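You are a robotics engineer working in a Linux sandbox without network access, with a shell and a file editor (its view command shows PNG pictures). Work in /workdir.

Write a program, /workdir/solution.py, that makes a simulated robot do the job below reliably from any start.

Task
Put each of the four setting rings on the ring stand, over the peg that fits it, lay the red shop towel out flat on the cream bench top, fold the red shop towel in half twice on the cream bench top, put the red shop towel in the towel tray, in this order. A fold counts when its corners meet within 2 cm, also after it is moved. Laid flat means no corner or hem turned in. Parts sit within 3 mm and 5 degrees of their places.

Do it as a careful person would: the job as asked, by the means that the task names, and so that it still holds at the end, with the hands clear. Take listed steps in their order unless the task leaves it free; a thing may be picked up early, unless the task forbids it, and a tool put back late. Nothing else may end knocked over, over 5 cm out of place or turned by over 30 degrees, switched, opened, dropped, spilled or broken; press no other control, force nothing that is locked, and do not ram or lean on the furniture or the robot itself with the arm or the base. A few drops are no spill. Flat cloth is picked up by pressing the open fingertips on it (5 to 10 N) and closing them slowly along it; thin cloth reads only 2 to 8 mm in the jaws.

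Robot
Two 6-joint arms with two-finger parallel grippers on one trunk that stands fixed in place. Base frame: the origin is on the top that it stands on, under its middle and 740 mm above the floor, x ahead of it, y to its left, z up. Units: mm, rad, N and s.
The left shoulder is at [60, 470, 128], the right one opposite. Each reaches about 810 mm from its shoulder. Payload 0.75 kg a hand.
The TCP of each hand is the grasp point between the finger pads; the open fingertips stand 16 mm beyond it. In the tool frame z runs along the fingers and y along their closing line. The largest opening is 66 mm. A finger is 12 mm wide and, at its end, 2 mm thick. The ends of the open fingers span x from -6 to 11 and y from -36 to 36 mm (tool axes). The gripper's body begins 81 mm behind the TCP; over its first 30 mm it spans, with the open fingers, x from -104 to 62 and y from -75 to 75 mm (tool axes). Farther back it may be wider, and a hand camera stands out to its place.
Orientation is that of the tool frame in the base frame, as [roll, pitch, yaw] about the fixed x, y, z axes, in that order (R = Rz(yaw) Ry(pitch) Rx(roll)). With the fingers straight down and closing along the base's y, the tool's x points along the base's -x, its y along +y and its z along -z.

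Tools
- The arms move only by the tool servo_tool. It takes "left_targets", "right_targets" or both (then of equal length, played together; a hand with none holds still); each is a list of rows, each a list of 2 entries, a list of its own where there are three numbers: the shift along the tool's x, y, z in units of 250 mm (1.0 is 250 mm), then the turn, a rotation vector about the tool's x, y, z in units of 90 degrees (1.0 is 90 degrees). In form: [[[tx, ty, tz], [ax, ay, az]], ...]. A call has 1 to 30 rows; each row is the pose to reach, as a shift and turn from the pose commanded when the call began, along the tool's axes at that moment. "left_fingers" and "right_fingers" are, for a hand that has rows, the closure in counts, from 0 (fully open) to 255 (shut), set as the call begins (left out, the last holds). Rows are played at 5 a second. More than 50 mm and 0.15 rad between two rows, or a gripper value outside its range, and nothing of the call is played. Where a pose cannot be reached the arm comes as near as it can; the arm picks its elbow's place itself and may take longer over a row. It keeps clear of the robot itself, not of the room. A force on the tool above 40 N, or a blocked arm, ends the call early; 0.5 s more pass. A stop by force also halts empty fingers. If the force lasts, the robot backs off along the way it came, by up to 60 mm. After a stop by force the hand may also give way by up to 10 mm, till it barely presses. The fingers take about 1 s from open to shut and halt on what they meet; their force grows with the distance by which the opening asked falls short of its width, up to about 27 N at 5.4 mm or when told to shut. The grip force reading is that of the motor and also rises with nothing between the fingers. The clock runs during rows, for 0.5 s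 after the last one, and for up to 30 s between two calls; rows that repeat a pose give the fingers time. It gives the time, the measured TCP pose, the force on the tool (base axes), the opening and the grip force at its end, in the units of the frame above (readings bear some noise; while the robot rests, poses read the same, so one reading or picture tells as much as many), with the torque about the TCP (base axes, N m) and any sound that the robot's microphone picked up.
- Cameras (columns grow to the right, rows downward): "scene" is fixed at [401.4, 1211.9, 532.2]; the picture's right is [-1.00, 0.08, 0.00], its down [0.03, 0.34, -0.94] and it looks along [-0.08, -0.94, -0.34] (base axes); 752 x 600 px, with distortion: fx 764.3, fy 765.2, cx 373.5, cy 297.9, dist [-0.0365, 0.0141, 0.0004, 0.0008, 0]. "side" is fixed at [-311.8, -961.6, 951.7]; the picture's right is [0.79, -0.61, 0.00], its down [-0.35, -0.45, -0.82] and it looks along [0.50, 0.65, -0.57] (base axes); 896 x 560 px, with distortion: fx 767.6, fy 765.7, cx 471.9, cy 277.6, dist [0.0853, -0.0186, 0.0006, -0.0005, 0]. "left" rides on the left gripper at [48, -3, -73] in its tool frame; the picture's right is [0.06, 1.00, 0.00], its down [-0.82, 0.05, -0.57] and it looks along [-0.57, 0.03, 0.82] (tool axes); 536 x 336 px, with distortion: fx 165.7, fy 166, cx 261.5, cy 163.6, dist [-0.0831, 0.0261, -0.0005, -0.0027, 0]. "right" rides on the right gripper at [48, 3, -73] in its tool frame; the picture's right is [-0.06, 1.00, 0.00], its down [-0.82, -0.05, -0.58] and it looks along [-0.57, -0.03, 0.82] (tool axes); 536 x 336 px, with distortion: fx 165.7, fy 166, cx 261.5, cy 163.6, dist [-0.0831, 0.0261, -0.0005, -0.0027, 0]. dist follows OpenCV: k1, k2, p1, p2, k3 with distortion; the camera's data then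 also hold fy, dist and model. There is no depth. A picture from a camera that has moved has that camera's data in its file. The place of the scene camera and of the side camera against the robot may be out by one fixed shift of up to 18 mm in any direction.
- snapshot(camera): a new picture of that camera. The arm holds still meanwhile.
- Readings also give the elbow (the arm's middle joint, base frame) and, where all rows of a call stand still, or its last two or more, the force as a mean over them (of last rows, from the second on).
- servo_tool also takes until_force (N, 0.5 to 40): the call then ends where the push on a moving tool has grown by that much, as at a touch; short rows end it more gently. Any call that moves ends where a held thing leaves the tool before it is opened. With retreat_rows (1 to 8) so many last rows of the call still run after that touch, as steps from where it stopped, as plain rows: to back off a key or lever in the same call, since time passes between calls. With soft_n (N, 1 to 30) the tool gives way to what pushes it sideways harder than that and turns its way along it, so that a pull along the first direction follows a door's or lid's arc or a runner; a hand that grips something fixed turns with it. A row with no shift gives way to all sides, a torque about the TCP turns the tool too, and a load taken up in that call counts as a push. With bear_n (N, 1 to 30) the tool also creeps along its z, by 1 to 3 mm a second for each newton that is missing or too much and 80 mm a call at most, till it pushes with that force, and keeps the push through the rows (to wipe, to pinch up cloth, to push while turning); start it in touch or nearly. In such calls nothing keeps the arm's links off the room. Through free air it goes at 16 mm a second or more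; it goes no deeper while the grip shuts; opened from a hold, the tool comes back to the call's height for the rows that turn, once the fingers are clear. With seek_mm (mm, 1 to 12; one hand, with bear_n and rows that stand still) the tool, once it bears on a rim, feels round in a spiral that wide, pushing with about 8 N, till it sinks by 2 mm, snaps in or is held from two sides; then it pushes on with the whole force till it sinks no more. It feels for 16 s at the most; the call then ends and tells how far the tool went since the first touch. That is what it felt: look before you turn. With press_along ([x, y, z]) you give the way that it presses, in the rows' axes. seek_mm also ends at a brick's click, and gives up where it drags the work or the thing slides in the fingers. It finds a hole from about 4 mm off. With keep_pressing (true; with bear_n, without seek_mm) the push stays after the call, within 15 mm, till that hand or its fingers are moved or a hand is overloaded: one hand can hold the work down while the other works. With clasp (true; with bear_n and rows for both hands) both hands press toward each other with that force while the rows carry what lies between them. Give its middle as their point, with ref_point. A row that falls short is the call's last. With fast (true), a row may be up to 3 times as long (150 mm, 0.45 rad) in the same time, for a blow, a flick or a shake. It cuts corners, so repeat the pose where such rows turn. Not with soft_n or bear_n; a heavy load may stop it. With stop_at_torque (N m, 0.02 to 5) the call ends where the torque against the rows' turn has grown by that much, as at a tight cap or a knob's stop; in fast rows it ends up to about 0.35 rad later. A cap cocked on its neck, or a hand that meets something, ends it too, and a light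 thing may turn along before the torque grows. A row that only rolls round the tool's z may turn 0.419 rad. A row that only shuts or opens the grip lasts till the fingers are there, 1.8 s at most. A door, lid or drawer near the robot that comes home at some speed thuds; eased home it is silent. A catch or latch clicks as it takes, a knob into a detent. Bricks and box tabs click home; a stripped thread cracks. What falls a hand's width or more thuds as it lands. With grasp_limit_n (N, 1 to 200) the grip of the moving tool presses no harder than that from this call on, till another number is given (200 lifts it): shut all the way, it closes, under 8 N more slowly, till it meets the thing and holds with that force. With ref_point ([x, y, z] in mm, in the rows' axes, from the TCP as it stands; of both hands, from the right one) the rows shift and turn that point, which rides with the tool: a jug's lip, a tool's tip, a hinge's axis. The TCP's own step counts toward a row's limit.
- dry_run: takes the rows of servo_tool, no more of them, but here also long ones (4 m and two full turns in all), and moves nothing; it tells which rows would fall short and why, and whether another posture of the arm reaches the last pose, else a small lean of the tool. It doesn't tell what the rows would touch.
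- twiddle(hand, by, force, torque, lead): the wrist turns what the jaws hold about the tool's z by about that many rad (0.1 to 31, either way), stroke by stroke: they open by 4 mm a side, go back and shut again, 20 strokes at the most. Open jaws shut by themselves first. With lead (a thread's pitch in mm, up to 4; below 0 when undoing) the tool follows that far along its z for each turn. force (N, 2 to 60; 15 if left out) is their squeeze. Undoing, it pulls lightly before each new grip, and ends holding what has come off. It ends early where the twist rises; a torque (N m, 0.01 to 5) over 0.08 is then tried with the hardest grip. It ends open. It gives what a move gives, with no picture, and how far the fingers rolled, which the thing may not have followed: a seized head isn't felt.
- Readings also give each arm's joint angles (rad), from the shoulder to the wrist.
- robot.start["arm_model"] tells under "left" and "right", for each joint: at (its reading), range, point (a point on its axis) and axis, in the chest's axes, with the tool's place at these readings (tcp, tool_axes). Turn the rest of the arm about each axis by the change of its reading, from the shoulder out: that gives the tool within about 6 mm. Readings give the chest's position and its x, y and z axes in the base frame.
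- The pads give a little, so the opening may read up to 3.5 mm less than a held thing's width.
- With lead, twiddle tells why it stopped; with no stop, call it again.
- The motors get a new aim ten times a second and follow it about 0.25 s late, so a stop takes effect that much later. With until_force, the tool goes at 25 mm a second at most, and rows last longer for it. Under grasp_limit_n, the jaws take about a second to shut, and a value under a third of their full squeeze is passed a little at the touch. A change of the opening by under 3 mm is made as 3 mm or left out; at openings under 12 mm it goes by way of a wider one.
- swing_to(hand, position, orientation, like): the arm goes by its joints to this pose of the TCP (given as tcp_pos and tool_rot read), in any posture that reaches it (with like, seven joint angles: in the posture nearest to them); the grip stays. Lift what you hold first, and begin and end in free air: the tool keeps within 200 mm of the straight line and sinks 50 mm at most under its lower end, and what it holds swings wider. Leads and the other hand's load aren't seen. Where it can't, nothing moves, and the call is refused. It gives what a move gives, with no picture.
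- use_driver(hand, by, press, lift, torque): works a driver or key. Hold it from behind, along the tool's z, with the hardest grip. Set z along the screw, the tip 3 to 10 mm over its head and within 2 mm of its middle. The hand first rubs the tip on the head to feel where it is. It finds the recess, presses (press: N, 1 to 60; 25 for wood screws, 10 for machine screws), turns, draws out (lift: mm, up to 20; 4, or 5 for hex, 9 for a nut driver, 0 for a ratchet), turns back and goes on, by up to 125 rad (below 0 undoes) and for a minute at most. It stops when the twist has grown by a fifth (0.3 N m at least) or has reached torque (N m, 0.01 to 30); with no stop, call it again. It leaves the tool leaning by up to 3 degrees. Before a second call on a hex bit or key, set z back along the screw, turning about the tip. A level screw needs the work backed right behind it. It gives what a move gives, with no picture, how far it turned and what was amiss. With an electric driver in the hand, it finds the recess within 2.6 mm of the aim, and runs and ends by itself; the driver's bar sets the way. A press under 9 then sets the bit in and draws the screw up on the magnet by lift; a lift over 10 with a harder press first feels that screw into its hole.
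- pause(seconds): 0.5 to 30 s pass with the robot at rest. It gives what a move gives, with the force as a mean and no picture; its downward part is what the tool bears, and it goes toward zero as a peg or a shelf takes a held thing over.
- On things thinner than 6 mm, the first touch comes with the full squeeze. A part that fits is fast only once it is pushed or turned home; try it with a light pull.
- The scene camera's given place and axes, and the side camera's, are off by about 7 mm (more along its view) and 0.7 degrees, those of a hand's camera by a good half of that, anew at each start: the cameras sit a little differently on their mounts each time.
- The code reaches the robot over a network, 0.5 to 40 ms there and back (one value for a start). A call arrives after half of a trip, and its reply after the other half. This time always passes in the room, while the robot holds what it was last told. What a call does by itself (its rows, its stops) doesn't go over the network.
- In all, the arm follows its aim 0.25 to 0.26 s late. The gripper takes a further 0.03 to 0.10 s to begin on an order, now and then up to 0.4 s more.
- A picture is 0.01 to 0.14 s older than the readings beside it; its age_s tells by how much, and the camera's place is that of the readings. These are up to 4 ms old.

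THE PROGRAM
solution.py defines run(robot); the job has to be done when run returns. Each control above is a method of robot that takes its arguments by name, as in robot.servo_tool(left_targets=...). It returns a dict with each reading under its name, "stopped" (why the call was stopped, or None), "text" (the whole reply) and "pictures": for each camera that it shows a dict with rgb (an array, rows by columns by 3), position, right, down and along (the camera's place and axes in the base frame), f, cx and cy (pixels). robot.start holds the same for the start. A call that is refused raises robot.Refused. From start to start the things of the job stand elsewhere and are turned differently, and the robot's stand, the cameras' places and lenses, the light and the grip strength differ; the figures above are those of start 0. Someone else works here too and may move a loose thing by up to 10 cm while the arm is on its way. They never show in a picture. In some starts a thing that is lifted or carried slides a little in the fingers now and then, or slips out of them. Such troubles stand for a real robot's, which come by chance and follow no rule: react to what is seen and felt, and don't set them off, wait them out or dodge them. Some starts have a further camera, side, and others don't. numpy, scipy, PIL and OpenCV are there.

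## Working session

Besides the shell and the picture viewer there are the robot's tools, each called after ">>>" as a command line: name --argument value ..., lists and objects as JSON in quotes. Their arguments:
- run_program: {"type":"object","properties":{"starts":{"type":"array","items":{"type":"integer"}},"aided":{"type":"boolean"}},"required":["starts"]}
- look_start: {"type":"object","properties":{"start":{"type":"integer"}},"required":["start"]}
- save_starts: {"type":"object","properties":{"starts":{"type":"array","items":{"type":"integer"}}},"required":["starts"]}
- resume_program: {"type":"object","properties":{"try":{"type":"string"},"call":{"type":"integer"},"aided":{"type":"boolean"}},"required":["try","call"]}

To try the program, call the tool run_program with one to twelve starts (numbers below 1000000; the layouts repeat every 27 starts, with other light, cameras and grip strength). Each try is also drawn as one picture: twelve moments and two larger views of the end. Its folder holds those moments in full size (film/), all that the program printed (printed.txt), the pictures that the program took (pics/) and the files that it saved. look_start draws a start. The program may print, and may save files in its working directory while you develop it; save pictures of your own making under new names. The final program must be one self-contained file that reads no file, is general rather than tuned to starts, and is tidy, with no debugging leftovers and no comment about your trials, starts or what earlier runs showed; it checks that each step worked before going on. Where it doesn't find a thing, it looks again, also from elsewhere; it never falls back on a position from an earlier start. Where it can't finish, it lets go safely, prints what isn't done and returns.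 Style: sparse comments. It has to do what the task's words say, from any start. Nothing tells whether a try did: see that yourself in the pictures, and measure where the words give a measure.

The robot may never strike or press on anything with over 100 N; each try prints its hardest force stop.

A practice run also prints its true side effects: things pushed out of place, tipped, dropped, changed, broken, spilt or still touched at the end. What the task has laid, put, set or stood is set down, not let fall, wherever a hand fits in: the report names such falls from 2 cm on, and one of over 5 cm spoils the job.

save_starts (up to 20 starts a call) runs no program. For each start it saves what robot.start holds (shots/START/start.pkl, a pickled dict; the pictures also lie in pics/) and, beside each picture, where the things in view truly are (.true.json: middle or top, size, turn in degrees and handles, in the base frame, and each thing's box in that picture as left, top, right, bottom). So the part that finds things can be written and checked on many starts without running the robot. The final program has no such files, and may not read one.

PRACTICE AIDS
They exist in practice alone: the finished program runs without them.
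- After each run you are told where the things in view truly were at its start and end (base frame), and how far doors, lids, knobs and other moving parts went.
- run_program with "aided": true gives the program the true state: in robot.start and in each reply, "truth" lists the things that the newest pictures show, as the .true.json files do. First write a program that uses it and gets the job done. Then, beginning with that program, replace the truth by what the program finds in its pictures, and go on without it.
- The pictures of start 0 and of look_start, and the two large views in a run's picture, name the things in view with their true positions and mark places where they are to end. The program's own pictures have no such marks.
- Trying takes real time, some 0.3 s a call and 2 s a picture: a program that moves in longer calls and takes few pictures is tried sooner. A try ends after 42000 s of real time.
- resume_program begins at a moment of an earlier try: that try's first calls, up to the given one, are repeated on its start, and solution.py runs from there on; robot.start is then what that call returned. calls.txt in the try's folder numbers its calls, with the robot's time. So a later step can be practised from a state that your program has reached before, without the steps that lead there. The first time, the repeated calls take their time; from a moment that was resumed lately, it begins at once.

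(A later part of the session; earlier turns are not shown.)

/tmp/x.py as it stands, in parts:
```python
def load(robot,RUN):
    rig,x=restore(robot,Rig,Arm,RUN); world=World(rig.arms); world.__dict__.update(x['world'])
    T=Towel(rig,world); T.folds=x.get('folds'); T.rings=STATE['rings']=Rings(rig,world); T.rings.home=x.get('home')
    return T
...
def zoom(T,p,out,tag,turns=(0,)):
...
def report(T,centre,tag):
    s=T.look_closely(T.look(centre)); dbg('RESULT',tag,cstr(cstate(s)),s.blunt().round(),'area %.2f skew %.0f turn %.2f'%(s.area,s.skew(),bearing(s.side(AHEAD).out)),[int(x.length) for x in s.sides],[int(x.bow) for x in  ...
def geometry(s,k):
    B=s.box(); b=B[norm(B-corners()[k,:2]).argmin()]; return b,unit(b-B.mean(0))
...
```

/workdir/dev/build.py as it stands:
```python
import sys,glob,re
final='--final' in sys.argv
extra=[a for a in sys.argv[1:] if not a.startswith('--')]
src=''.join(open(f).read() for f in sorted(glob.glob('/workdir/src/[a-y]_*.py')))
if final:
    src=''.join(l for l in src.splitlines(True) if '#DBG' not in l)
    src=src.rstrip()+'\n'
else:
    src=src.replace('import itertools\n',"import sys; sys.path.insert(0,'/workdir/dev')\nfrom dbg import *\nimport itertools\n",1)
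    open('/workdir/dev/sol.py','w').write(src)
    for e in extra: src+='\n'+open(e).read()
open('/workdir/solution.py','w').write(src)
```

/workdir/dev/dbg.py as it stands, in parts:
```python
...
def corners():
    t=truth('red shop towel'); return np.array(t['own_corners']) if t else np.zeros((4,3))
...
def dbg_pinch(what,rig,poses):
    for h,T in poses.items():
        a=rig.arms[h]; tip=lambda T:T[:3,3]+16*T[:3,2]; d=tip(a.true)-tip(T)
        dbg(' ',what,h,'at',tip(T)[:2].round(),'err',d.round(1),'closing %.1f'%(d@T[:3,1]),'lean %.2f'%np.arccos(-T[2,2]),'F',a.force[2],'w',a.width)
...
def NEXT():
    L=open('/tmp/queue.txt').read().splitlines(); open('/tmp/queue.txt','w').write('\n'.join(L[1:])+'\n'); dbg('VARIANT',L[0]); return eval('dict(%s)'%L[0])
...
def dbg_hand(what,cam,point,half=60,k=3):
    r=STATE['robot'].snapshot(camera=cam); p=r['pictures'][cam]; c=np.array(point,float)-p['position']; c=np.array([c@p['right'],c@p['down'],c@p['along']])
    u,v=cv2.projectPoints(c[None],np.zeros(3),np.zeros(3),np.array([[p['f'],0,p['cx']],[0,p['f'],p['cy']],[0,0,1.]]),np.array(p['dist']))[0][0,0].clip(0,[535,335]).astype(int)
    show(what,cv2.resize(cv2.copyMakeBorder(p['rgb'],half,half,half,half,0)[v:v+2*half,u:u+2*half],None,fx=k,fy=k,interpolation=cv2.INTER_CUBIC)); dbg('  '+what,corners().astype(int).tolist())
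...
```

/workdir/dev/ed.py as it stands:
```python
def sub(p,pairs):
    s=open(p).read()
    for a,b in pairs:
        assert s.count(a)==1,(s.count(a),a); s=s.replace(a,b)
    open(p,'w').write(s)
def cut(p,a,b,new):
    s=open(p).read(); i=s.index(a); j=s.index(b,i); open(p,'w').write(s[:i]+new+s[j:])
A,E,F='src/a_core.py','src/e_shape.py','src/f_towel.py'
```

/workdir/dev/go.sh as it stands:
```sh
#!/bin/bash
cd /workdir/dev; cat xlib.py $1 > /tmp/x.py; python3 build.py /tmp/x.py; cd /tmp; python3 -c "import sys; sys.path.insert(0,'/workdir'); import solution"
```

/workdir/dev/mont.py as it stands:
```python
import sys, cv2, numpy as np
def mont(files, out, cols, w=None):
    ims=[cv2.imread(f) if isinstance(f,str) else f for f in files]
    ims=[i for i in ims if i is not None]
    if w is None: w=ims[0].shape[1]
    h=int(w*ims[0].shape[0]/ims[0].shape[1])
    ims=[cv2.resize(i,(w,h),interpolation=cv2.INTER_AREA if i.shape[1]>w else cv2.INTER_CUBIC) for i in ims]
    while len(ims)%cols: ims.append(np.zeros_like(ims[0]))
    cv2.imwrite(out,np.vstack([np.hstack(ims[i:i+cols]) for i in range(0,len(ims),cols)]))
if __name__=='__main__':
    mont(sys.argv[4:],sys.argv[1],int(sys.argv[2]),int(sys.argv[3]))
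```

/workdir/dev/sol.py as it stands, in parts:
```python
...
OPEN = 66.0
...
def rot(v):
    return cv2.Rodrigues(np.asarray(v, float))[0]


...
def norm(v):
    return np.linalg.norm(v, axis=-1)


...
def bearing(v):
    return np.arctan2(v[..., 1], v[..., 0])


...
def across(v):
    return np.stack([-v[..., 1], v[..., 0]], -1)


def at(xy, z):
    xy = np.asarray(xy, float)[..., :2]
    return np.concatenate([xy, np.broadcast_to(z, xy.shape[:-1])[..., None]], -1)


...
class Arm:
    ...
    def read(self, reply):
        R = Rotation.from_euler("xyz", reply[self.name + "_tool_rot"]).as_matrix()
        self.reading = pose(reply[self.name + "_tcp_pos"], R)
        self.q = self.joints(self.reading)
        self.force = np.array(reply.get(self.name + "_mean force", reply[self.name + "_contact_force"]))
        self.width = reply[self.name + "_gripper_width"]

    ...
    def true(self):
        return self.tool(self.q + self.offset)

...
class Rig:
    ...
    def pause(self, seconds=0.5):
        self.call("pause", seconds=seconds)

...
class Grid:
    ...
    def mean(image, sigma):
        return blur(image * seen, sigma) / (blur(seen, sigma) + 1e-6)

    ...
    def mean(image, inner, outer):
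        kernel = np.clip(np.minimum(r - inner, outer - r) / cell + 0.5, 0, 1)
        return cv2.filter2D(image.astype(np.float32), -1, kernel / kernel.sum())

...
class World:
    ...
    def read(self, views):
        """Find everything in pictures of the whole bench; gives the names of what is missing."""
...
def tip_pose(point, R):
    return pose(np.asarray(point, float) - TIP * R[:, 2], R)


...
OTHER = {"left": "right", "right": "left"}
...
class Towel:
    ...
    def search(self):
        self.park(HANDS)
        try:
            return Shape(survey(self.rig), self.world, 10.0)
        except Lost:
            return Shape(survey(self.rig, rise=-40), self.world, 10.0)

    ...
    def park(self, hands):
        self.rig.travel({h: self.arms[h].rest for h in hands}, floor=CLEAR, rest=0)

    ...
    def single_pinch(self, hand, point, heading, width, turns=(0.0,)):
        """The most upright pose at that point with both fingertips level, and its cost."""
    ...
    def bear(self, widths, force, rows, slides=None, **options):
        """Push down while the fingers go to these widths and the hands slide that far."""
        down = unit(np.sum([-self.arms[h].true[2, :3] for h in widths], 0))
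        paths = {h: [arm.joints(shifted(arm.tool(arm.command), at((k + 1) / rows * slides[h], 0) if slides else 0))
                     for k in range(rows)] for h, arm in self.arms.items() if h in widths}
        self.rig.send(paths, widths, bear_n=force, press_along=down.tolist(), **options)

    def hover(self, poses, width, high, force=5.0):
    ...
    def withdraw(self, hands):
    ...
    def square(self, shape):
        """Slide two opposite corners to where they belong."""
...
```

View /tmp/m.png

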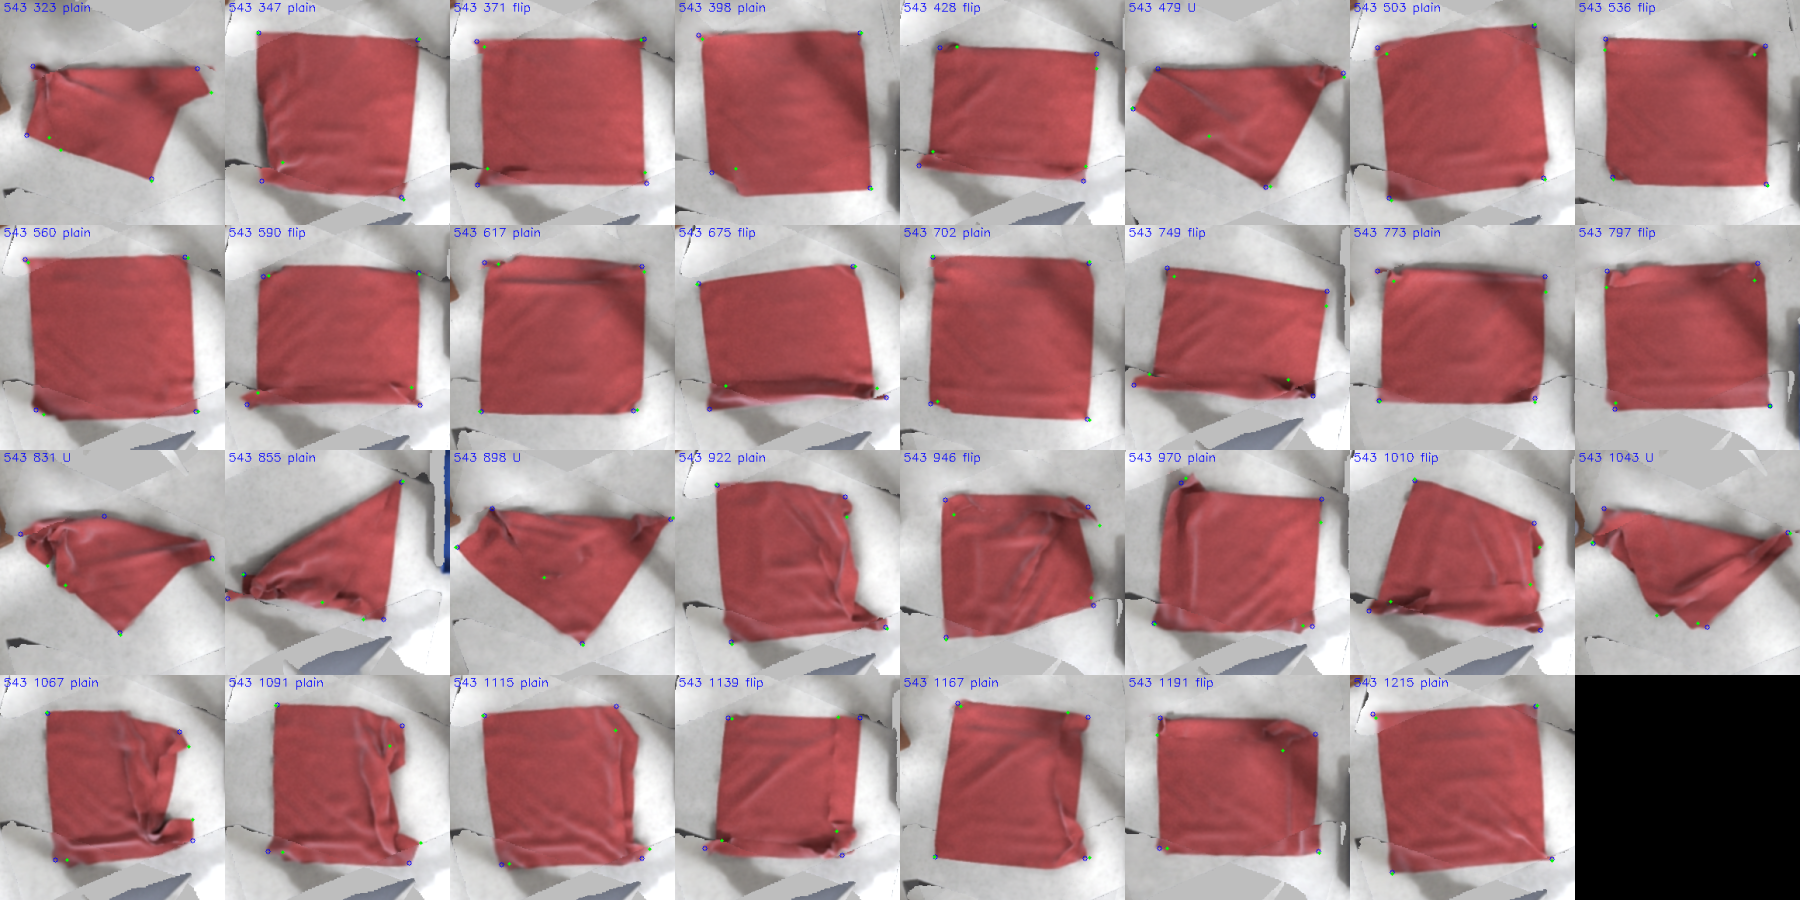

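```bash
cd /workdir && grep -n "def attitude" -A8 src/a_core.py; grep -n "    def send" -A62 src/a_core.py; grep -n "    def move" -A75 src/a_core.py; for r in 145_start307 146_start445 147_start545 147_start551; do grep -E "checkpoint|CORNERS" runs/$r/log.txt | grep -B1 -m1 CORNERS; done
```

```text
123:def attitude(heading, lean=0.0, toward=None):
124-    """Fingers down, camera facing `heading`, fingers leaning by `lean` to `toward`."""
125-    toward = heading if toward is None else toward
126-    return rot_z(toward) @ rot_y(-lean) @ rot_z(heading - toward) @ np.diag([-1.0, 1.0, -1.0])
127-
128-
129-# ---------------------------------------------------------------- arms
130-
131-class Arm:
257:    def send(self, paths, widths=None, **options):
258-        """Play joint commands as rows."""
259-        rows = max(len(p) for p in paths.values())
260-        paths = {h: list(p) + [p[-1]] * (rows - len(p)) for h, p in paths.items()}
261-        for first in range(0, rows, 30):
262-            arguments = dict(options)
263-            for h, path in paths.items():
264-                arm = self.arms[h]
265-                back = invert(arm.tool(arm.command))
266-                steps = [back @ arm.tool(q) for q in path[first:first + 30]]
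267-                arguments[h + "_targets"] = [
268-                    [(D[:3, 3] / 250).tolist(), (turn_of(D[:3, :3]) / (np.pi / 2)).tolist()] for D in steps]
269-                if widths and h in widths:
270-                    arguments[h + "_fingers"] = int(round(255 * (1 - np.clip(widths[h] / OPEN, 0, 1))))
271-            self.call("servo_tool", **arguments)
272-            for h, path in paths.items():
273-                self.arms[h].command = path[first:first + 30][-1]
274-                dbg_stray(self.arms[h], options)  #DBG
275-                if self.stopped or "bear_n" in options or self.arms[h].strayed():
276-                    self.arms[h].forget_command()
277-            if self.stopped:
278-                raise Trouble(self.stopped)
279-
280-    def follow(self, paths, rest=1, **options):
281-        """Follow true joint paths, leading each joint by its play."""
282-        commands = {}
283-        for h, path in paths.items():
284-            arm = self.arms[h]
285-            last, lag, commands[h] = arm.q, arm.q - arm.command, []
286-            for q in path:
287-                q = q - arm.offset
288-                step = q - last
289-                if np.abs(step).max() > 1.0:
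290-                    raise Refusal("the wrist can't follow that way")
291-                room = np.minimum(4 * np.abs(step), 0.02)
292-                lag = lag + np.clip(arm.play(q, step) - lag, -room, room)
293-                commands[h].append(q - lag)
294-                last = q
295-            commands[h] += commands[h][-1:] * rest
296-        self.send(self.within_row_limits(commands, 3.1 if options.get("fast") else 1), **options)
297-
298-    def within_row_limits(self, commands, pace=1):
299-        rows = max(len(p) for p in commands.values())
300-        paths = {h: [self.arms[h].command] + p + p[-1:] * (rows - len(p)) for h, p in commands.items()}
301-        out = {h: [] for h in paths}
302-        for k in range(rows):
303-            gaps = [gap(self.arms[h].tool(p[k]), self.arms[h].tool(p[k + 1])) for h, p in paths.items()]
304-            n = int(max(max(d / 47, a / 0.14) for d, a in gaps) / pace) + 1
305-            for h, p in paths.items():
306-                out[h] += [p[k] + (p[k + 1] - p[k]) * (i + 1) / n for i in range(n)]
307-        return out
308-
309-    def move(self, goals, step=30.0, **options):
310-        """Straight moves through one pose or a list of poses a hand, the hands in time."""
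311-        goals = {h: [self.arms[h].true] + (g if isinstance(g, list) else [g]) for h, g in goals.items()}
312-        paths = {h: [] for h in goals}
313-        for k in range(len(next(iter(goals.values()))) - 1):
314-            gaps = [gap(g[k], g[k + 1]) for g in goals.values()]
315-            n = int(max(max(d / step, a / 0.11) for d, a in gaps)) + 1
316-            for h, g in goals.items():
317-                paths[h] += [self.arms[h].joints(blend(g[k], g[k + 1], (i + 1) / n)) for i in range(n)]
318-        self.follow(paths, **options)
319-
309:    def move(self, goals, step=30.0, **options):
310-        """Straight moves through one pose or a list of poses a hand, the hands in time."""
311-        goals = {h: [self.arms[h].true] + (g if isinstance(g, list) else [g]) for h, g in goals.items()}
312-        paths = {h: [] for h in goals}
313-        for k in range(len(next(iter(goals.values()))) - 1):
314-            gaps = [gap(g[k], g[k + 1]) for g in goals.values()]
315-            n = int(max(max(d / step, a / 0.11) for d, a in gaps)) + 1
316-            for h, g in goals.items():
317-                paths[h] += [self.arms[h].joints(blend(g[k], g[k + 1], (i + 1) / n)) for i in range(n)]
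318-        self.follow(paths, **options)
319-
320-    def travel(self, goals, floor=0.0, step=42.0, **options):
321-        """Go by the joints, rising to `floor` first and coming down from it last."""
322-        routes = {}
323-        for h, goal in goals.items():
324-            arm = self.arms[h]
325-            routes[h] = [arm.true, self.raised(arm, arm.true, floor), self.raised(arm, goal, floor), goal]
326-        if not all(self.arms[h].in_step for h in goals):
327-            self.move({h: r[1] for h, r in routes.items()})
328-            for h in goals:
329-                self.get_in_step(h)
330-                routes[h][0] = routes[h][1] = self.arms[h].true
331-        paths = {h: [] for h in goals}
332-        for k in range(3):
333-            ends = {h: [self.arms[h].joints(T) for T in r[k:k + 2]] for h, r in routes.items()}
334-            size = max(max(gap(r[k], r[k + 1])[0] / step, np.abs(ends[h][1] - ends[h][0]).max() / 0.125)
335-                       for h, r in routes.items())
336-            n = int(np.ceil(size - 0.05))
337-            for h, (a, b) in ends.items():
338-                for i in range(n):
339-                    t = (i + 1) / n
340-                    on_line = self.arms[h].joints(blend(routes[h][k], routes[h][k + 1], t))
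341-                    paths[h].append(a + (b - a) * t if k == 1 else on_line)
342-        if not next(iter(paths.values())):
343-            paths = {h: [self.arms[h].joints(goal)] for h, goal in goals.items()}
344-        self.follow(paths, **options)
345-
346-    @staticmethod
347-    def raised(arm, T, z):
348-        """The pose lifted to height z, drawn toward the shoulder as far as reach demands."""
349-        if T[2, 3] >= z:
350-            return T
351-        T = pose(at(T[:3, 3], z), T[:3, :3])
352-        for _ in range(40):
353-            if arm.stretch(T) < 598:
354-                break
355-            T = shifted(T, -5 * at(way(arm.outward(T[:3, 3])), 0))
356-        return T
357-
358-    def get_in_step(self, hand, goal=None):
359-        """Rows count from the commanded pose, which only an absolute move makes known."""
360-        arm = self.arms[hand]
361-        if goal is None and arm.in_step:
362-            return
363-        q = arm.command
364-        if goal is not None:
365-            q = arm.joints(goal) - arm.offset
366-            q = q - arm.play(q, q - arm.q)
367-        T = arm.tool(q)
368-        try:
369-            self.call("swing_to", hand=hand, position=T[:3, 3].tolist(), like=np.insert(q, 2, 0.0).tolist(),
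370-                      orientation=Rotation.from_matrix(T[:3, :3]).as_euler("xyz").tolist())
371-        except Refusal:
372-            dbg('swing refused')  #DBG
373-            return None if goal is None else self.move({hand: goal}, step=10)
374-        arm.command, arm.in_step = q, True
375-        if self.stopped:
376-            arm.forget_command()
377-            raise Trouble(self.stopped)
378-
379-    def creep(self, hand, goals):
380-        """Go through close-set poses one call each, learning the joints' play on the way."""
381-        arm, joint, extra = self.arms[hand], np.arange(6), np.zeros((2, 6))
382-        for goal in goals:
383-            q = arm.joints(goal) - arm.offset
384-            step = q - arm.q
[215 333s] checkpoint 215 02:06:30
[227 342s] CORNERS .1/1/2 .10/2/1 .8/1/-4 B19/21/14
[182 257s] checkpoint 182 02:24:25
[194 270s] CORNERS B15/22/10 .5/1/-0 .2/1/2 .3/1/3
[361 590s] checkpoint 361 03:21:57
[373 603s] CORNERS .10/1/1 B36/19/15 .1/1/2 .5/1/2
[345 556s] checkpoint 345 03:20:29
[357 566s] CORNERS .3/1/3 .10/1/5 .7/2/3 B19/20/15
```

```bash
cd /workdir && cat > dev/x_s1.py <<'E'
def stroke(T,corner,out,tilt=0.05,inset=35,force=5,hold=0,more=0,pics=1):
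    hand='left' if out[1]>0 else 'right'; spot=corner-inset*out; arm=T.arms[hand]
    P=T.single_pinch(hand,spot+35*out,bearing(across(out)),OPEN,(0.0,0.2,-0.2))[1]
    P=tip_pose(at(spot,0),rot(-tilt*at(across(out),0))@P[:3,:3])
    T.park([OTHER[hand]]); T.hover({hand:P},0,4); T.bear({hand:0},force,6)
    see=lambda: (dbg_pinch('stroke',T.rig,{hand:P}), dbg('   slope',arm.true[2,1]*np.sign(arm.true[:2,1]@out)*100), pics and dbg_hand('n',hand,at(corner,5),60,3))
    see()
    T.bear({hand:OPEN},force,7,{hand:33*out}); see()
    if hold: T.rig.pause(hold)
    if more: T.bear({hand:OPEN},force,4,{hand:more*out}); see()
    T.withdraw([hand])
def run0(robot):
    v=NEXT(); T=load(robot,v.pop('ck')); k=v['k']
    s=report(T,corners()[:,:2].mean(0),'before')
    for op in v['ops']:
        b,out=geometry(s,k); corner=s.corners[norm(s.corners-b).argmin()]; corner=b+out*((corner-b)@out)
        if isinstance(op,dict): stroke(T,corner,out,**op); s=report(T,s.centre,'stroked')
        elif op=='z': zoom(T,corner,out,'z',(1.2,))
        elif op=='s': T.square(s); s=report(T,s.centre,'squared')
E
bash dev/go.sh x_s1.py; cat > /tmp/queue.txt <<'E'
ck='145_start307/ck_215',k=3,ops=['z',dict(),'z',dict(tilt=0.02),'z']
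E
cat dev/r.sh
```

```text
#!/bin/bash
cd /workdir; date; for d in $(ls -d runs/* | tail -$1); do echo @${d:5:3}; grep -hE "RESULT|CRASH|Error|Trouble|TROUBLE|STAGE|STACK" $d/log.txt | grep -v before | sed 's/^\[\([0-9]*\) [0-9]*s\] \(RESULT\|STACK\)//' | cut -c1-150; done
```

>>> resume_program --try "145_start307" --call 215 --aided true

```text
start 307: the program ran to its end; ended at 431 s after 68 calls; force stops 0; side effects: none; picture: runs/148_start307/film.png
truly, at the start (base frame, mm): ring stand middle [523.0, 306.0, 21.0], turned 7.0 degrees; tiny setting ring middle [628.0, -235.0, 8.0], turned -108.0 degrees; small setting ring middle [564.0, -315.0, 8.0], turned 28.0 degrees; middle setting ring middle [498.0, -215.0, 8.0], turned 88.0 degrees; large setting ring middle [581.0, -113.0, 8.0], turned 62.0 degrees; red shop towel middle [303.0, 429.0, 20.0], its own corners [[286.0, 424.0, 1.0], [237.0, 378.0, 16.0], [253.0, 390.0, 19.0], [338.0, 532.0, 1.0]], 22% lying open; cream bench top top [335.0, 30.0, 0.0], turned -90.0 degrees; towel tray top [320.0, -320.0, 4.0], turned -90.0 degrees; towel tray middle [320.0, -320.0, 15.0], turned -90.0 degrees
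truly, at the end (base frame, mm): ring stand middle [523.0, 306.0, 21.0], turned 7.0 degrees; tiny setting ring middle [628.0, -235.0, 8.0], turned -108.0 degrees; small setting ring middle [564.0, -315.0, 8.0], turned 28.0 degrees; middle setting ring middle [498.0, -215.0, 8.0], turned 88.0 degrees; large setting ring middle [581.0, -113.0, 8.0], turned 62.0 degrees; red shop towel middle [270.0, 22.0, 2.0], its own corners [[410.0, -149.0, 1.0], [96.0, -109.0, 2.0], [132.0, 195.0, 1.0], [432.0, 162.0, 15.0]], 96% lying open; cream bench top top [335.0, 30.0, 0.0], turned -90.0 degrees; towel tray top [320.0, -320.0, 4.0], turned -90.0 degrees; towel tray middle [320.0, -320.0, 15.0], turned -90.0 degrees
```

```bash
cd /workdir; d=$(ls -d runs/* | tail -1); grep -E "RESULT|stroke|slope|CRASH|Error|  n " $d/log.txt | cut -c1-170; python3 dev/mont.py /tmp/m.png 5 300 $(ls $d/*_[nz].png)
```

```text
[227 342s] RESULT before .2/1 .9/2 .9/1 B19/21 [ 1.  2. 14. -3.] area 0.99 skew -15 turn -0.03 [303, 313, 308, 285] [7, 4, 18, 7] top 21.00
[237 365s]   stroke left at [397. 129.] err [ 1.3 -1.9  1.4] closing -0.2 lean 0.05 F 6.58 w 0.00
[237 365s]    slope 4.91
[238 365s]   n [[410, -149, 1], [96, -109, 2], [132, 195, 1], [423, 148, 21]]
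[239 367s]   stroke left at [397. 129.] err [20.  19.9  3.2] closing 28.2 lean 0.05 F 3.80 w 65.90
[239 367s]    slope 5.23
[240 367s]   n [[410, -149, 1], [96, -109, 2], [133, 195, 1], [425, 157, 17]]
[252 379s] RESULT stroked .1/1 .10/2 .7/1 B8/16 [ 1.  2.  9. -3.] area 0.99 skew -12 turn -0.06 [303, 313, 303, 297] [7, 4, 8, 5] top 16.00
[262 403s]   stroke left at [401. 131.] err [ 1.5 -1.3  1.7] closing 0.4 lean 0.02 F 7.52 w 0.00
[262 403s]    slope 2.26
[263 403s]   n [[410, -149, 1], [96, -109, 2], [133, 195, 1], [430, 155, 18]]
[264 405s]   stroke left at [401. 131.] err [21.7 21.   1.9] closing 30.2 lean 0.02 F 7.10 w 65.90
[264 405s]    slope 1.48
[265 405s]   n [[410, -149, 1], [96, -109, 2], [132, 195, 1], [429, 162, 17]]
[277 417s] RESULT stroked .2/1 .10/2 .8/1 B5/15 [ 1.  2.  7. -3.] area 1.00 skew -9 turn -0.07 [303, 313, 306, 300] [7, 4, 6, 5] top 15.00
```

View /tmp/m.png

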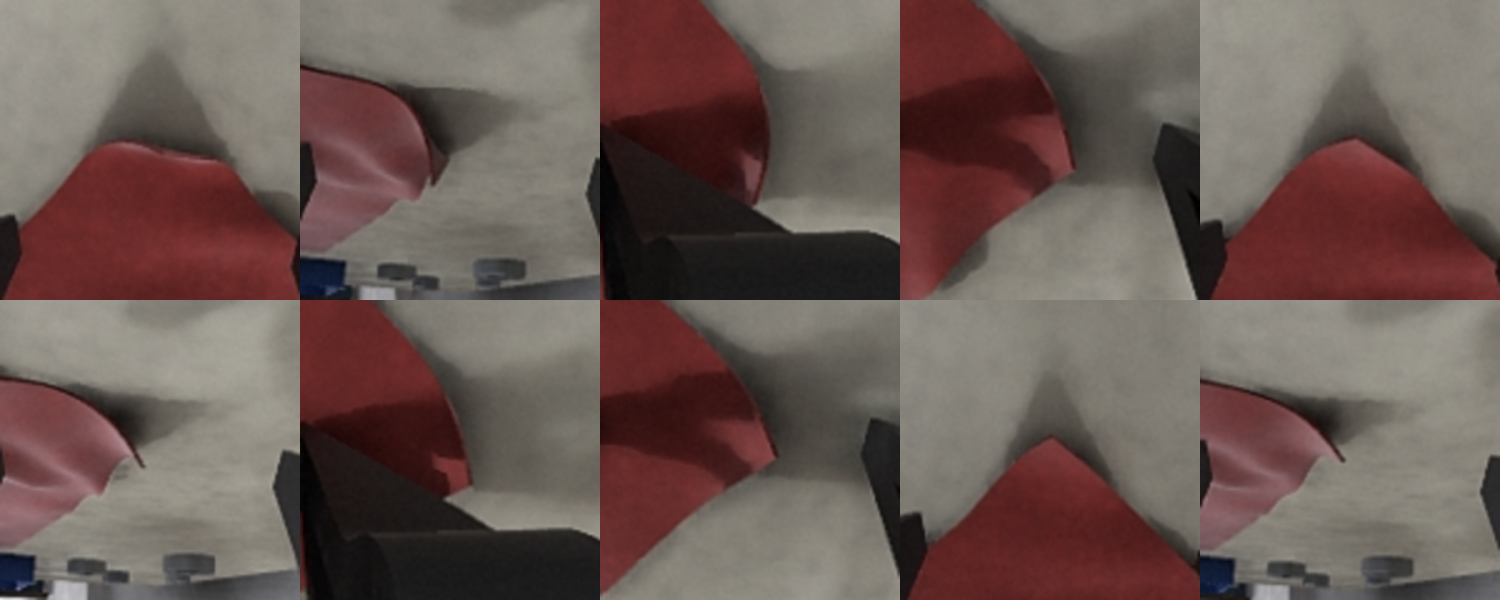

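```bash
cd /workdir && python3 - <<'E'
import sys; sys.path.insert(0,'dev')
from ed import *
sub('dev/x_s1.py',[('more=0,pics=1','more=0,pics=1,W=66'),('T.bear({hand:OPEN},force,7,{hand:33*out}); see()','T.bear({hand:W},force,7,{hand:(W/2+3)*out},**(dict(keep_pressing=True) if hold else {})); see()'),('if hold: T.rig.pause(hold)','if hold: T.rig.pause(hold); see()')])
E
bash dev/go.sh x_s1.py; cat > /tmp/queue.txt <<'E'
ck='145_start307/ck_215',k=3,ops=[dict(tilt=0.01,W=40,hold=10),dict(tilt=0.01,W=34,hold=30)]
E
```

```text
(no output)
```

>>> resume_program --try "145_start307" --call 215 --aided true

```text
start 307: the program ran to its end; ended at 433 s after 54 calls; force stops 0; side effects: none; picture: runs/149_start307/film.png
truly, at the start (base frame, mm): ring stand middle [523.0, 306.0, 21.0], turned 7.0 degrees; tiny setting ring middle [628.0, -235.0, 8.0], turned -108.0 degrees; small setting ring middle [564.0, -315.0, 8.0], turned 28.0 degrees; middle setting ring middle [498.0, -215.0, 8.0], turned 88.0 degrees; large setting ring middle [581.0, -113.0, 8.0], turned 62.0 degrees; red shop towel middle [303.0, 429.0, 20.0], its own corners [[286.0, 424.0, 1.0], [237.0, 378.0, 16.0], [253.0, 390.0, 19.0], [338.0, 532.0, 1.0]], 22% lying open; cream bench top top [335.0, 30.0, 0.0], turned -90.0 degrees; towel tray top [320.0, -320.0, 4.0], turned -90.0 degrees; towel tray middle [320.0, -320.0, 15.0], turned -90.0 degrees
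truly, at the end (base frame, mm): ring stand middle [523.0, 306.0, 21.0], turned 7.0 degrees; tiny setting ring middle [628.0, -235.0, 8.0], turned -108.0 degrees; small setting ring middle [564.0, -315.0, 8.0], turned 28.0 degrees; middle setting ring middle [498.0, -215.0, 8.0], turned 88.0 degrees; large setting ring middle [581.0, -113.0, 8.0], turned 62.0 degrees; red shop towel middle [280.0, 33.0, 1.0], its own corners [[424.0, -134.0, 1.0], [109.0, -106.0, 2.0], [134.0, 201.0, 1.0], [439.0, 176.0, 16.0]], 98% lying open; cream bench top top [335.0, 30.0, 0.0], turned -90.0 degrees; towel tray top [320.0, -320.0, 4.0], turned -90.0 degrees; towel tray middle [320.0, -320.0, 15.0], turned -90.0 degrees
```

```bash
cd /workdir; d=$(ls -d runs/* | tail -1); grep -E "RESULT|stroke|slope|CRASH|Error|  n " $d/log.txt | cut -c1-130; python3 dev/mont.py /tmp/m.png 6 250 $(ls $d/*_[nz].png)
```

```text
[227 342s] RESULT before .2/1 .10/2 .9/1 B19/21 [ 0.  2. 14. -4.] area 0.99 skew -15 turn -0.03 [303, 313, 308, 286] [8, 4, 18, 7]
[231 353s]   stroke left at [397. 129.] err [ 1.8 -1.4  1.4] closing 0.5 lean 0.01 F 6.97 w 0.00
[231 353s]    slope 1.26
[232 353s]   n [[410, -149, 1], [96, -109, 2], [132, 195, 1], [423, 148, 21]]
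[233 355s]   stroke left at [397. 129.] err [13.  11.7  1.8] closing 17.5 lean 0.01 F 6.30 w 39.70
[233 355s]    slope 1.01
[234 355s]   n [[414, -144, 1], [98, -110, 2], [131, 195, 1], [432, 171, 4]]
[235 365s]   stroke left at [397. 129.] err [13.4 12.   1.7] closing 18.0 lean 0.01 F 6.78 w 39.70
[235 365s]    slope 1.01
[236 365s]   n [[414, -144, 1], [98, -110, 2], [131, 195, 1], [433, 171, 4]]
[248 378s] RESULT stroked .3/1 .9/2 .8/1 B7/15 [ 1.  2.  8. -3.] area 1.00 skew -9 turn -0.04 [304, 313, 306, 297] [6, 4, 8, 7] to
[252 389s]   stroke left at [402. 138.] err [ 0.9 -1.5  1.5] closing -0.3 lean 0.01 F 7.30 w 0.00
[252 389s]    slope 1.06
[253 389s]   n [[414, -144, 1], [98, -110, 2], [130, 195, 1], [429, 164, 17]]
[254 390s]   stroke left at [402. 138.] err [11.  10.8  1.8] closing 15.4 lean 0.01 F 7.00 w 33.20
[254 390s]    slope 1.02
[255 390s]   n [[423, -135, 1], [108, -106, 2], [134, 201, 1], [436, 172, 19]]
[256 421s]   stroke left at [402. 138.] err [11.4 11.2  1.8] closing 16.0 lean 0.01 F 5.98 w 33.20
[256 421s]    slope 1.02
[257 421s]   n [[423, -135, 1], [109, -106, 2], [134, 201, 1], [437, 172, 19]]
[269 433s] RESULT stroked .3/1 .8/2 .5/1 B5/16 [ 1.  2.  8. -1.] area 1.01 skew -8 turn -0.05 [304, 312, 307, 304] [6, 4, 7, 5] to
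```

View /tmp/m.png

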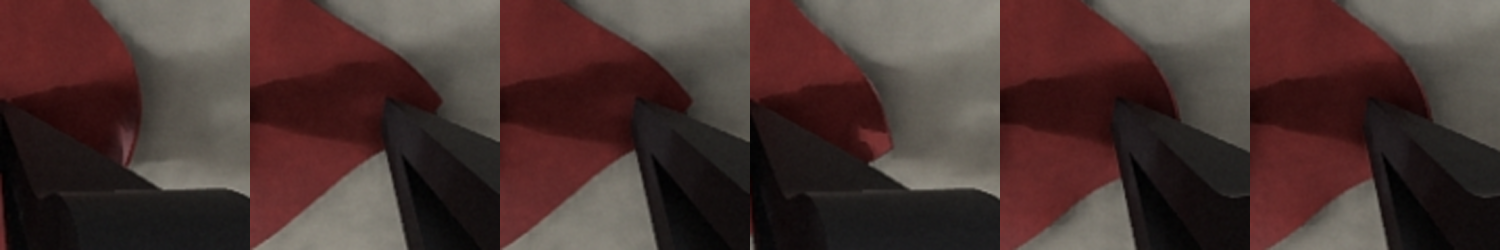

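```bash
cd /workdir && cat > dev/first.py <<'E'
import sys,re,glob,cv2,numpy as np
sys.path.insert(0,'dev'); from mont import mont
ims=[]
for d in sorted(sum([glob.glob('runs/%s_*'%a) for a in sys.argv[1:]],[])):
    hist=[]
    for l in open(d+'/log.txt').read().splitlines():
        if not l.startswith('['): continue
        n=int(l.split()[0][1:])
        if 'shape area' in l: last=n; area=float(l.split()[4]); z=np.array(eval(re.search(r'true (\[\[.*?\]\])',l)[1]))[:,2]
        if re.search(r'\] spread ',l): hist.append((last,area,z))
        if ' hem ' in l and 'True' in l: out=re.search(r'out (\[.*?\])',l)[1]; hist[-1]+=(out,)
        if 'OP flip' in l:
            if hist[-1][1]<0.945:
                for h in hist[-2:]:
                    im=cv2.imread('%s/%04d_shape.png'%(d,h[0]))[15:-15,15:-15].copy(); cv2.putText(im,'%s %d %s'%(d[-3:],h[0],h[2] if h is hist[-1] else h[3]),(4,16),0,0.6,(255,0,0),1); ims.append(im)
            break
mont(ims,'/tmp/m.png',8,230)
E
python3 dev/first.py 138 145 146 147
```

```text
(no output)
```

View /tmp/m.png

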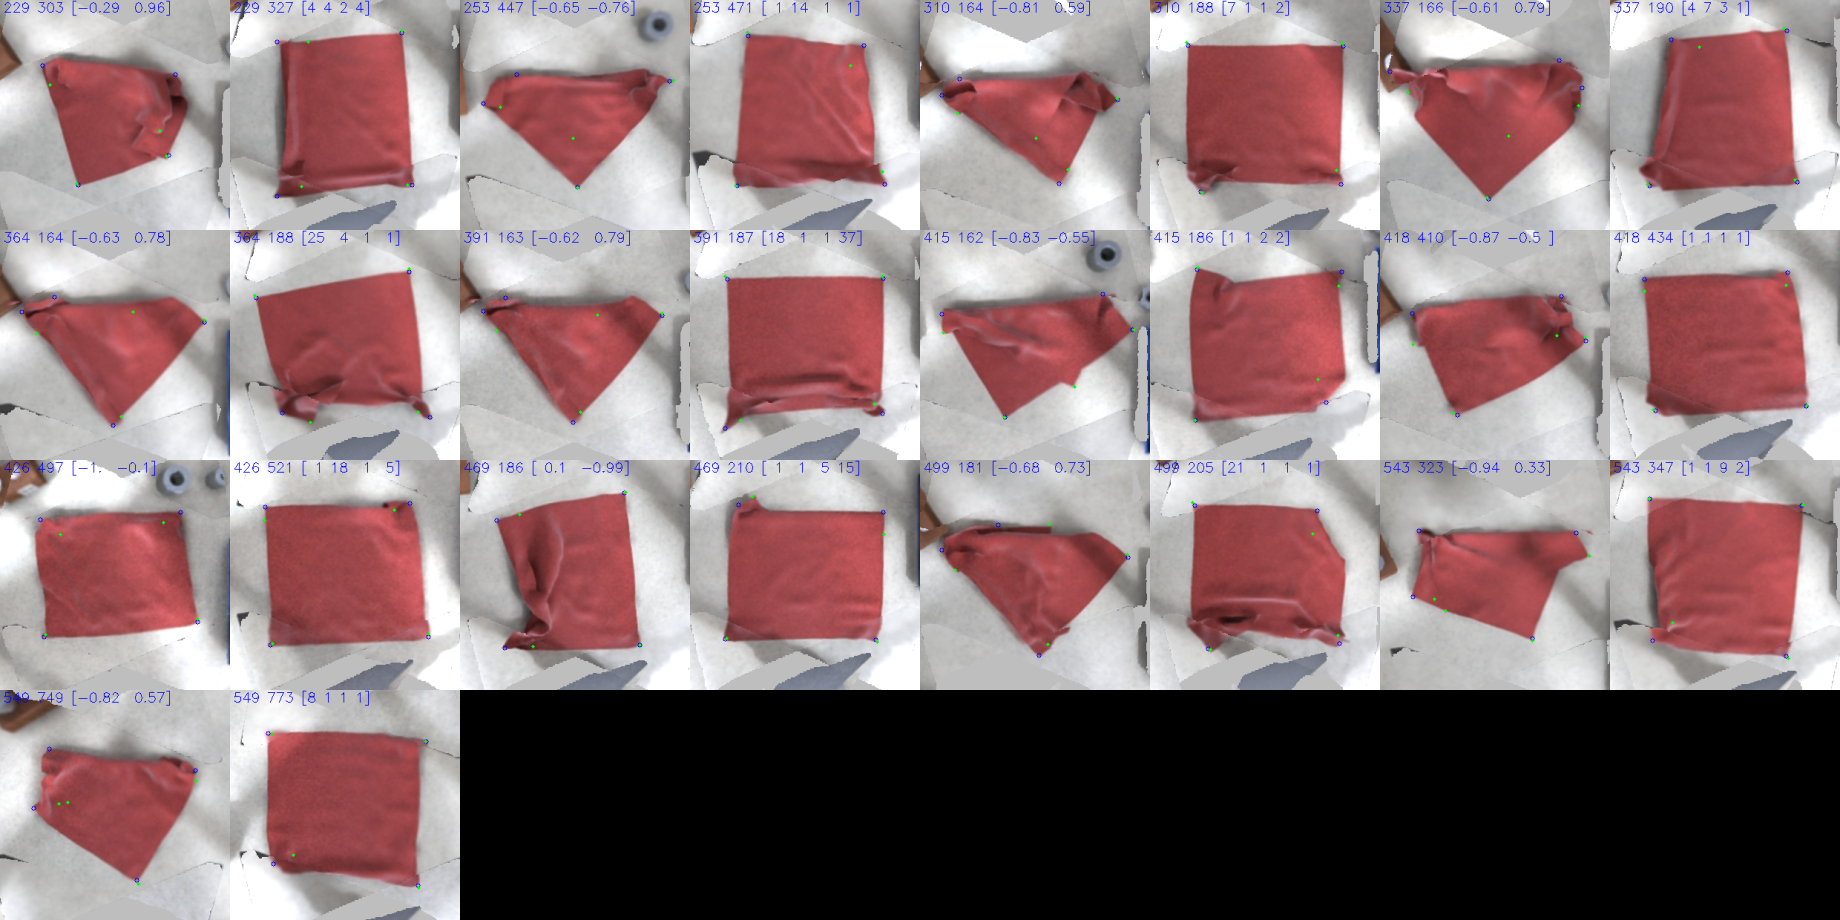

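```bash
cd /workdir && cat dev/peeks.py | head -30; grep -n "^class View" -A62 src/a_core.py; grep -n "^def is_red" -A6 src/*.py; grep -n "^class Grid" -A30 src/*.py | cut -d- -f3-
```

```text
import sys,pickle,re,glob,cv2,numpy as np
sys.path.insert(0,'/workdir/dev'); import sol as S
def views(d):
    vs=[]
    with open(d+'/views.pkl','rb') as f:
        try:
            while 1: vs.append(pickle.load(f))
        except EOFError: pass
    return {v['call']:v for v in vs}
def mk(d):
    v=S.View.__new__(S.View); v.rgb=np.ascontiguousarray(cv2.imdecode(d['png'],1)[...,::-1]); v.K,v.dist,v.T,v.bench=d['K'],d['dist'],d['T'],None; return v
if __name__=='__main__':
    out=[]
    for a in sys.argv[3:]:
        s,c=a.split('@'); d=glob.glob('runs/%s_start%s'%(sys.argv[1],s))[0]; V=views(d)
        for k in sys.argv[2]:
            L=[int(l.split()[0][1:]) for l in open(d+'/log.txt') if 'PEEK '+k in l]; n=min(x for x in L if x>int(c))
            v=mk(V[n]); C=np.array(V[n]['truth']['red shop towel']['own_corners']); uv=v.project(C); u,w=uv.mean(0).astype(int); H=48; Z=4
            im=cv2.resize(cv2.copyMakeBorder(v.rgb,H,H,H,H,0)[w:w+2*H,u:u+2*H],None,fx=Z,fy=Z,interpolation=cv2.INTER_CUBIC)
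            for p in (uv-[u-H,w-H]+0.5)*Z: cv2.circle(im,tuple(p.astype(int).tolist()),3,(0,255,0),-1)
            cv2.putText(im,a,(5,20),0,0.6,(255,255,0),2); out.append(im)
    while len(out)%4: out.append(out[0]*0)
    cv2.imwrite('/tmp/m.png',np.vstack([np.hstack(out[i:i+4]) for i in range(0,len(out),4)])[...,::-1])
415:class View:
416-    """One picture with its camera."""
417-
418-    def __init__(self, picture):
419-        self.rgb = np.ascontiguousarray(picture["rgb"])
420-        self.K = np.array([[picture["f"], 0, picture["cx"]],
421-                           [0, picture.get("fy", picture["f"]), picture["cy"]], [0, 0, 1.0]])
422-        self.dist = np.array(picture.get("dist", np.zeros(5)), float)
423-        u, _, v = np.linalg.svd(np.array([picture["right"], picture["down"], picture["along"]], float).T)
424-        self.T = pose(picture["position"], u @ v)
425-        self.arm = self.q = self.width = self.tool = self.bench = None
426-
427-    def place(self):
428-        self.tool = self.arm.tool(self.q + self.arm.offset)
429-        self.T = self.tool @ self.arm.mount
430-
431-    @property
432-    def eye(self):
433-        return self.T[:3, 3]
434-
435-    def project(self, points):
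436-        c = (np.asarray(points, np.float32) - self.eye.astype(np.float32)) @ self.T[:3, :3].astype(np.float32)
437-        z = np.maximum(c[..., 2], 1e-3)
438-        x, y = c[..., 0] / z, c[..., 1] / z
439-        lost = (x * x + y * y > 6) | (z < 1)
440-        x, y = np.where(lost, 0, x), np.where(lost, 0, y)
441-        r = x * x + y * y
442-        k1, k2, p1, p2, k3 = self.dist.tolist()
443-        g = 1 + r * (k1 + r * (k2 + r * k3))
444-        u = (x * g + 2 * p1 * x * y + p2 * (r + 2 * x * x)) * float(self.K[0, 0]) + float(self.K[0, 2])
445-        v = (y * g + p1 * (r + 2 * y * y) + 2 * p2 * x * y) * float(self.K[1, 1]) + float(self.K[1, 2])
446-        return np.stack([np.where(lost, -999, u), np.where(lost, -999, v)], -1)
447-
448-    def rays(self, pixels):
449-        pixels = np.asarray(pixels, float)
450-        n = cv2.undistortPointsIter(pixels.reshape(-1, 1, 2), self.K, self.dist, None, None, (3, 20, 1e-6))
451-        return at(n.reshape(pixels.shape), 1.0) @ self.T[:3, :3].T
452-
453-    def hit(self, pixels, z=0.0):
454-        d = self.rays(pixels)
455-        return self.eye + d * ((z - self.eye[2]) / np.minimum(d[..., 2], -1e-3))[..., None]
456-
457-    def sample(self, image, points, outside=0):
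458-        uv = self.project(points)
459-        flat = uv if uv.ndim == 3 else uv.reshape(1, -1, 2)
460-        out = cv2.remap(image, flat, None, cv2.INTER_LINEAR, borderValue=(outside,) * 4)
461-        return out.reshape(uv.shape[:-1] + image.shape[2:])
462-
463-    def grain(self, points):
464-        """Size on the bench of one pixel, in mm."""
465-        depth = np.abs((points - self.eye) @ self.T[:3, 2])
466-        return depth / self.K[0, 0] * np.sqrt(depth / self.eye[2])
467-
468-    def tones(self, blur=0.7):
469-        """Log brightness, redness and blueness against the bench's own colour."""
470-        log = np.log(cv2.GaussianBlur(self.rgb.astype(np.float32), (0, 0), blur) + 6)
471-        tone = np.stack([log.mean(2), log[..., 0] - log[..., 1], log[..., 2] - log[..., 1]], -1)
472-        if self.bench is None:
473-            t = tone[::4, ::4].reshape(-1, 3)
474-            h, w = tone.shape[:2]
475-            p = self.hit(np.stack(np.meshgrid(np.arange(0, w, 4), np.arange(0, h, 4)), -1).reshape(-1, 2))
476-            pale = (np.abs(t[:, 1]) < 0.25) & (np.abs(t[:, 2] + 0.15) < 0.35) & (t[:, 0] > np.log(60))
477-            near = pale & (p[:, 0] > 0) & (p[:, 0] < 660) & (np.abs(p[:, 1]) < 530)
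src/c_scene.py:21:def is_red(tone):
src/c_scene.py-22-    return tone[..., 1] + tone[..., 2] - np.maximum(tone[..., 2] - 0.15, 0) * 2 > 0.36
src/c_scene.py-23-
src/c_scene.py-24-
src/c_scene.py-25-def top_view(views, grid, z):
src/c_scene.py-26-    """The tones at height z, each place from the views that show it best."""
src/c_scene.py-27-    points = grid.points(z)
src/a_core.py:498:class Grid:
    """A regular raster over the bench; rows run along x and columns along y."""

    def __init__(self, low, high, cell):
        self.low, self.cell = np.array(low, float), cell
        axes = [np.arange(a, b, cell, dtype=np.float32) for a, b in zip(low, high)]
        self.xy = np.stack(np.meshgrid(*axes, indexing="ij"), -1)
        self.shape = self.xy.shape[:2]

    def points(self, z=0.0):
        return at(self.xy, z).astype(np.float32)

    def place(self, index):
        return self.low + np.asarray(index, float) * self.cell

    def value(self, image, xy, outside=0):
        index = ((np.asarray(xy)[..., 1::-1] - self.low[::-1]) / self.cell).astype(np.float32)
        flat = index if index.ndim == 3 else index.reshape(1, -1, 2)
        out = cv2.remap(np.asarray(image, np.float32), flat, None, cv2.INTER_LINEAR, borderValue=(outside,) * 4)
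        return out.reshape(index.shape[:-1] + image.shape[2:])

    def polygon(self, corners):
        mask = np.zeros(self.shape, np.uint8)
        index = (np.asarray(corners)[:, 1::-1] - self.low[::-1]) / self.cell
        return cv2.fillPoly(mask, [np.round(index * 16).astype(np.int32)], 1, shift=4) > 0


def blur(image, sigma):
    return cv2.GaussianBlur(np.asarray(image, np.float32), (0, 0), sigma)
```

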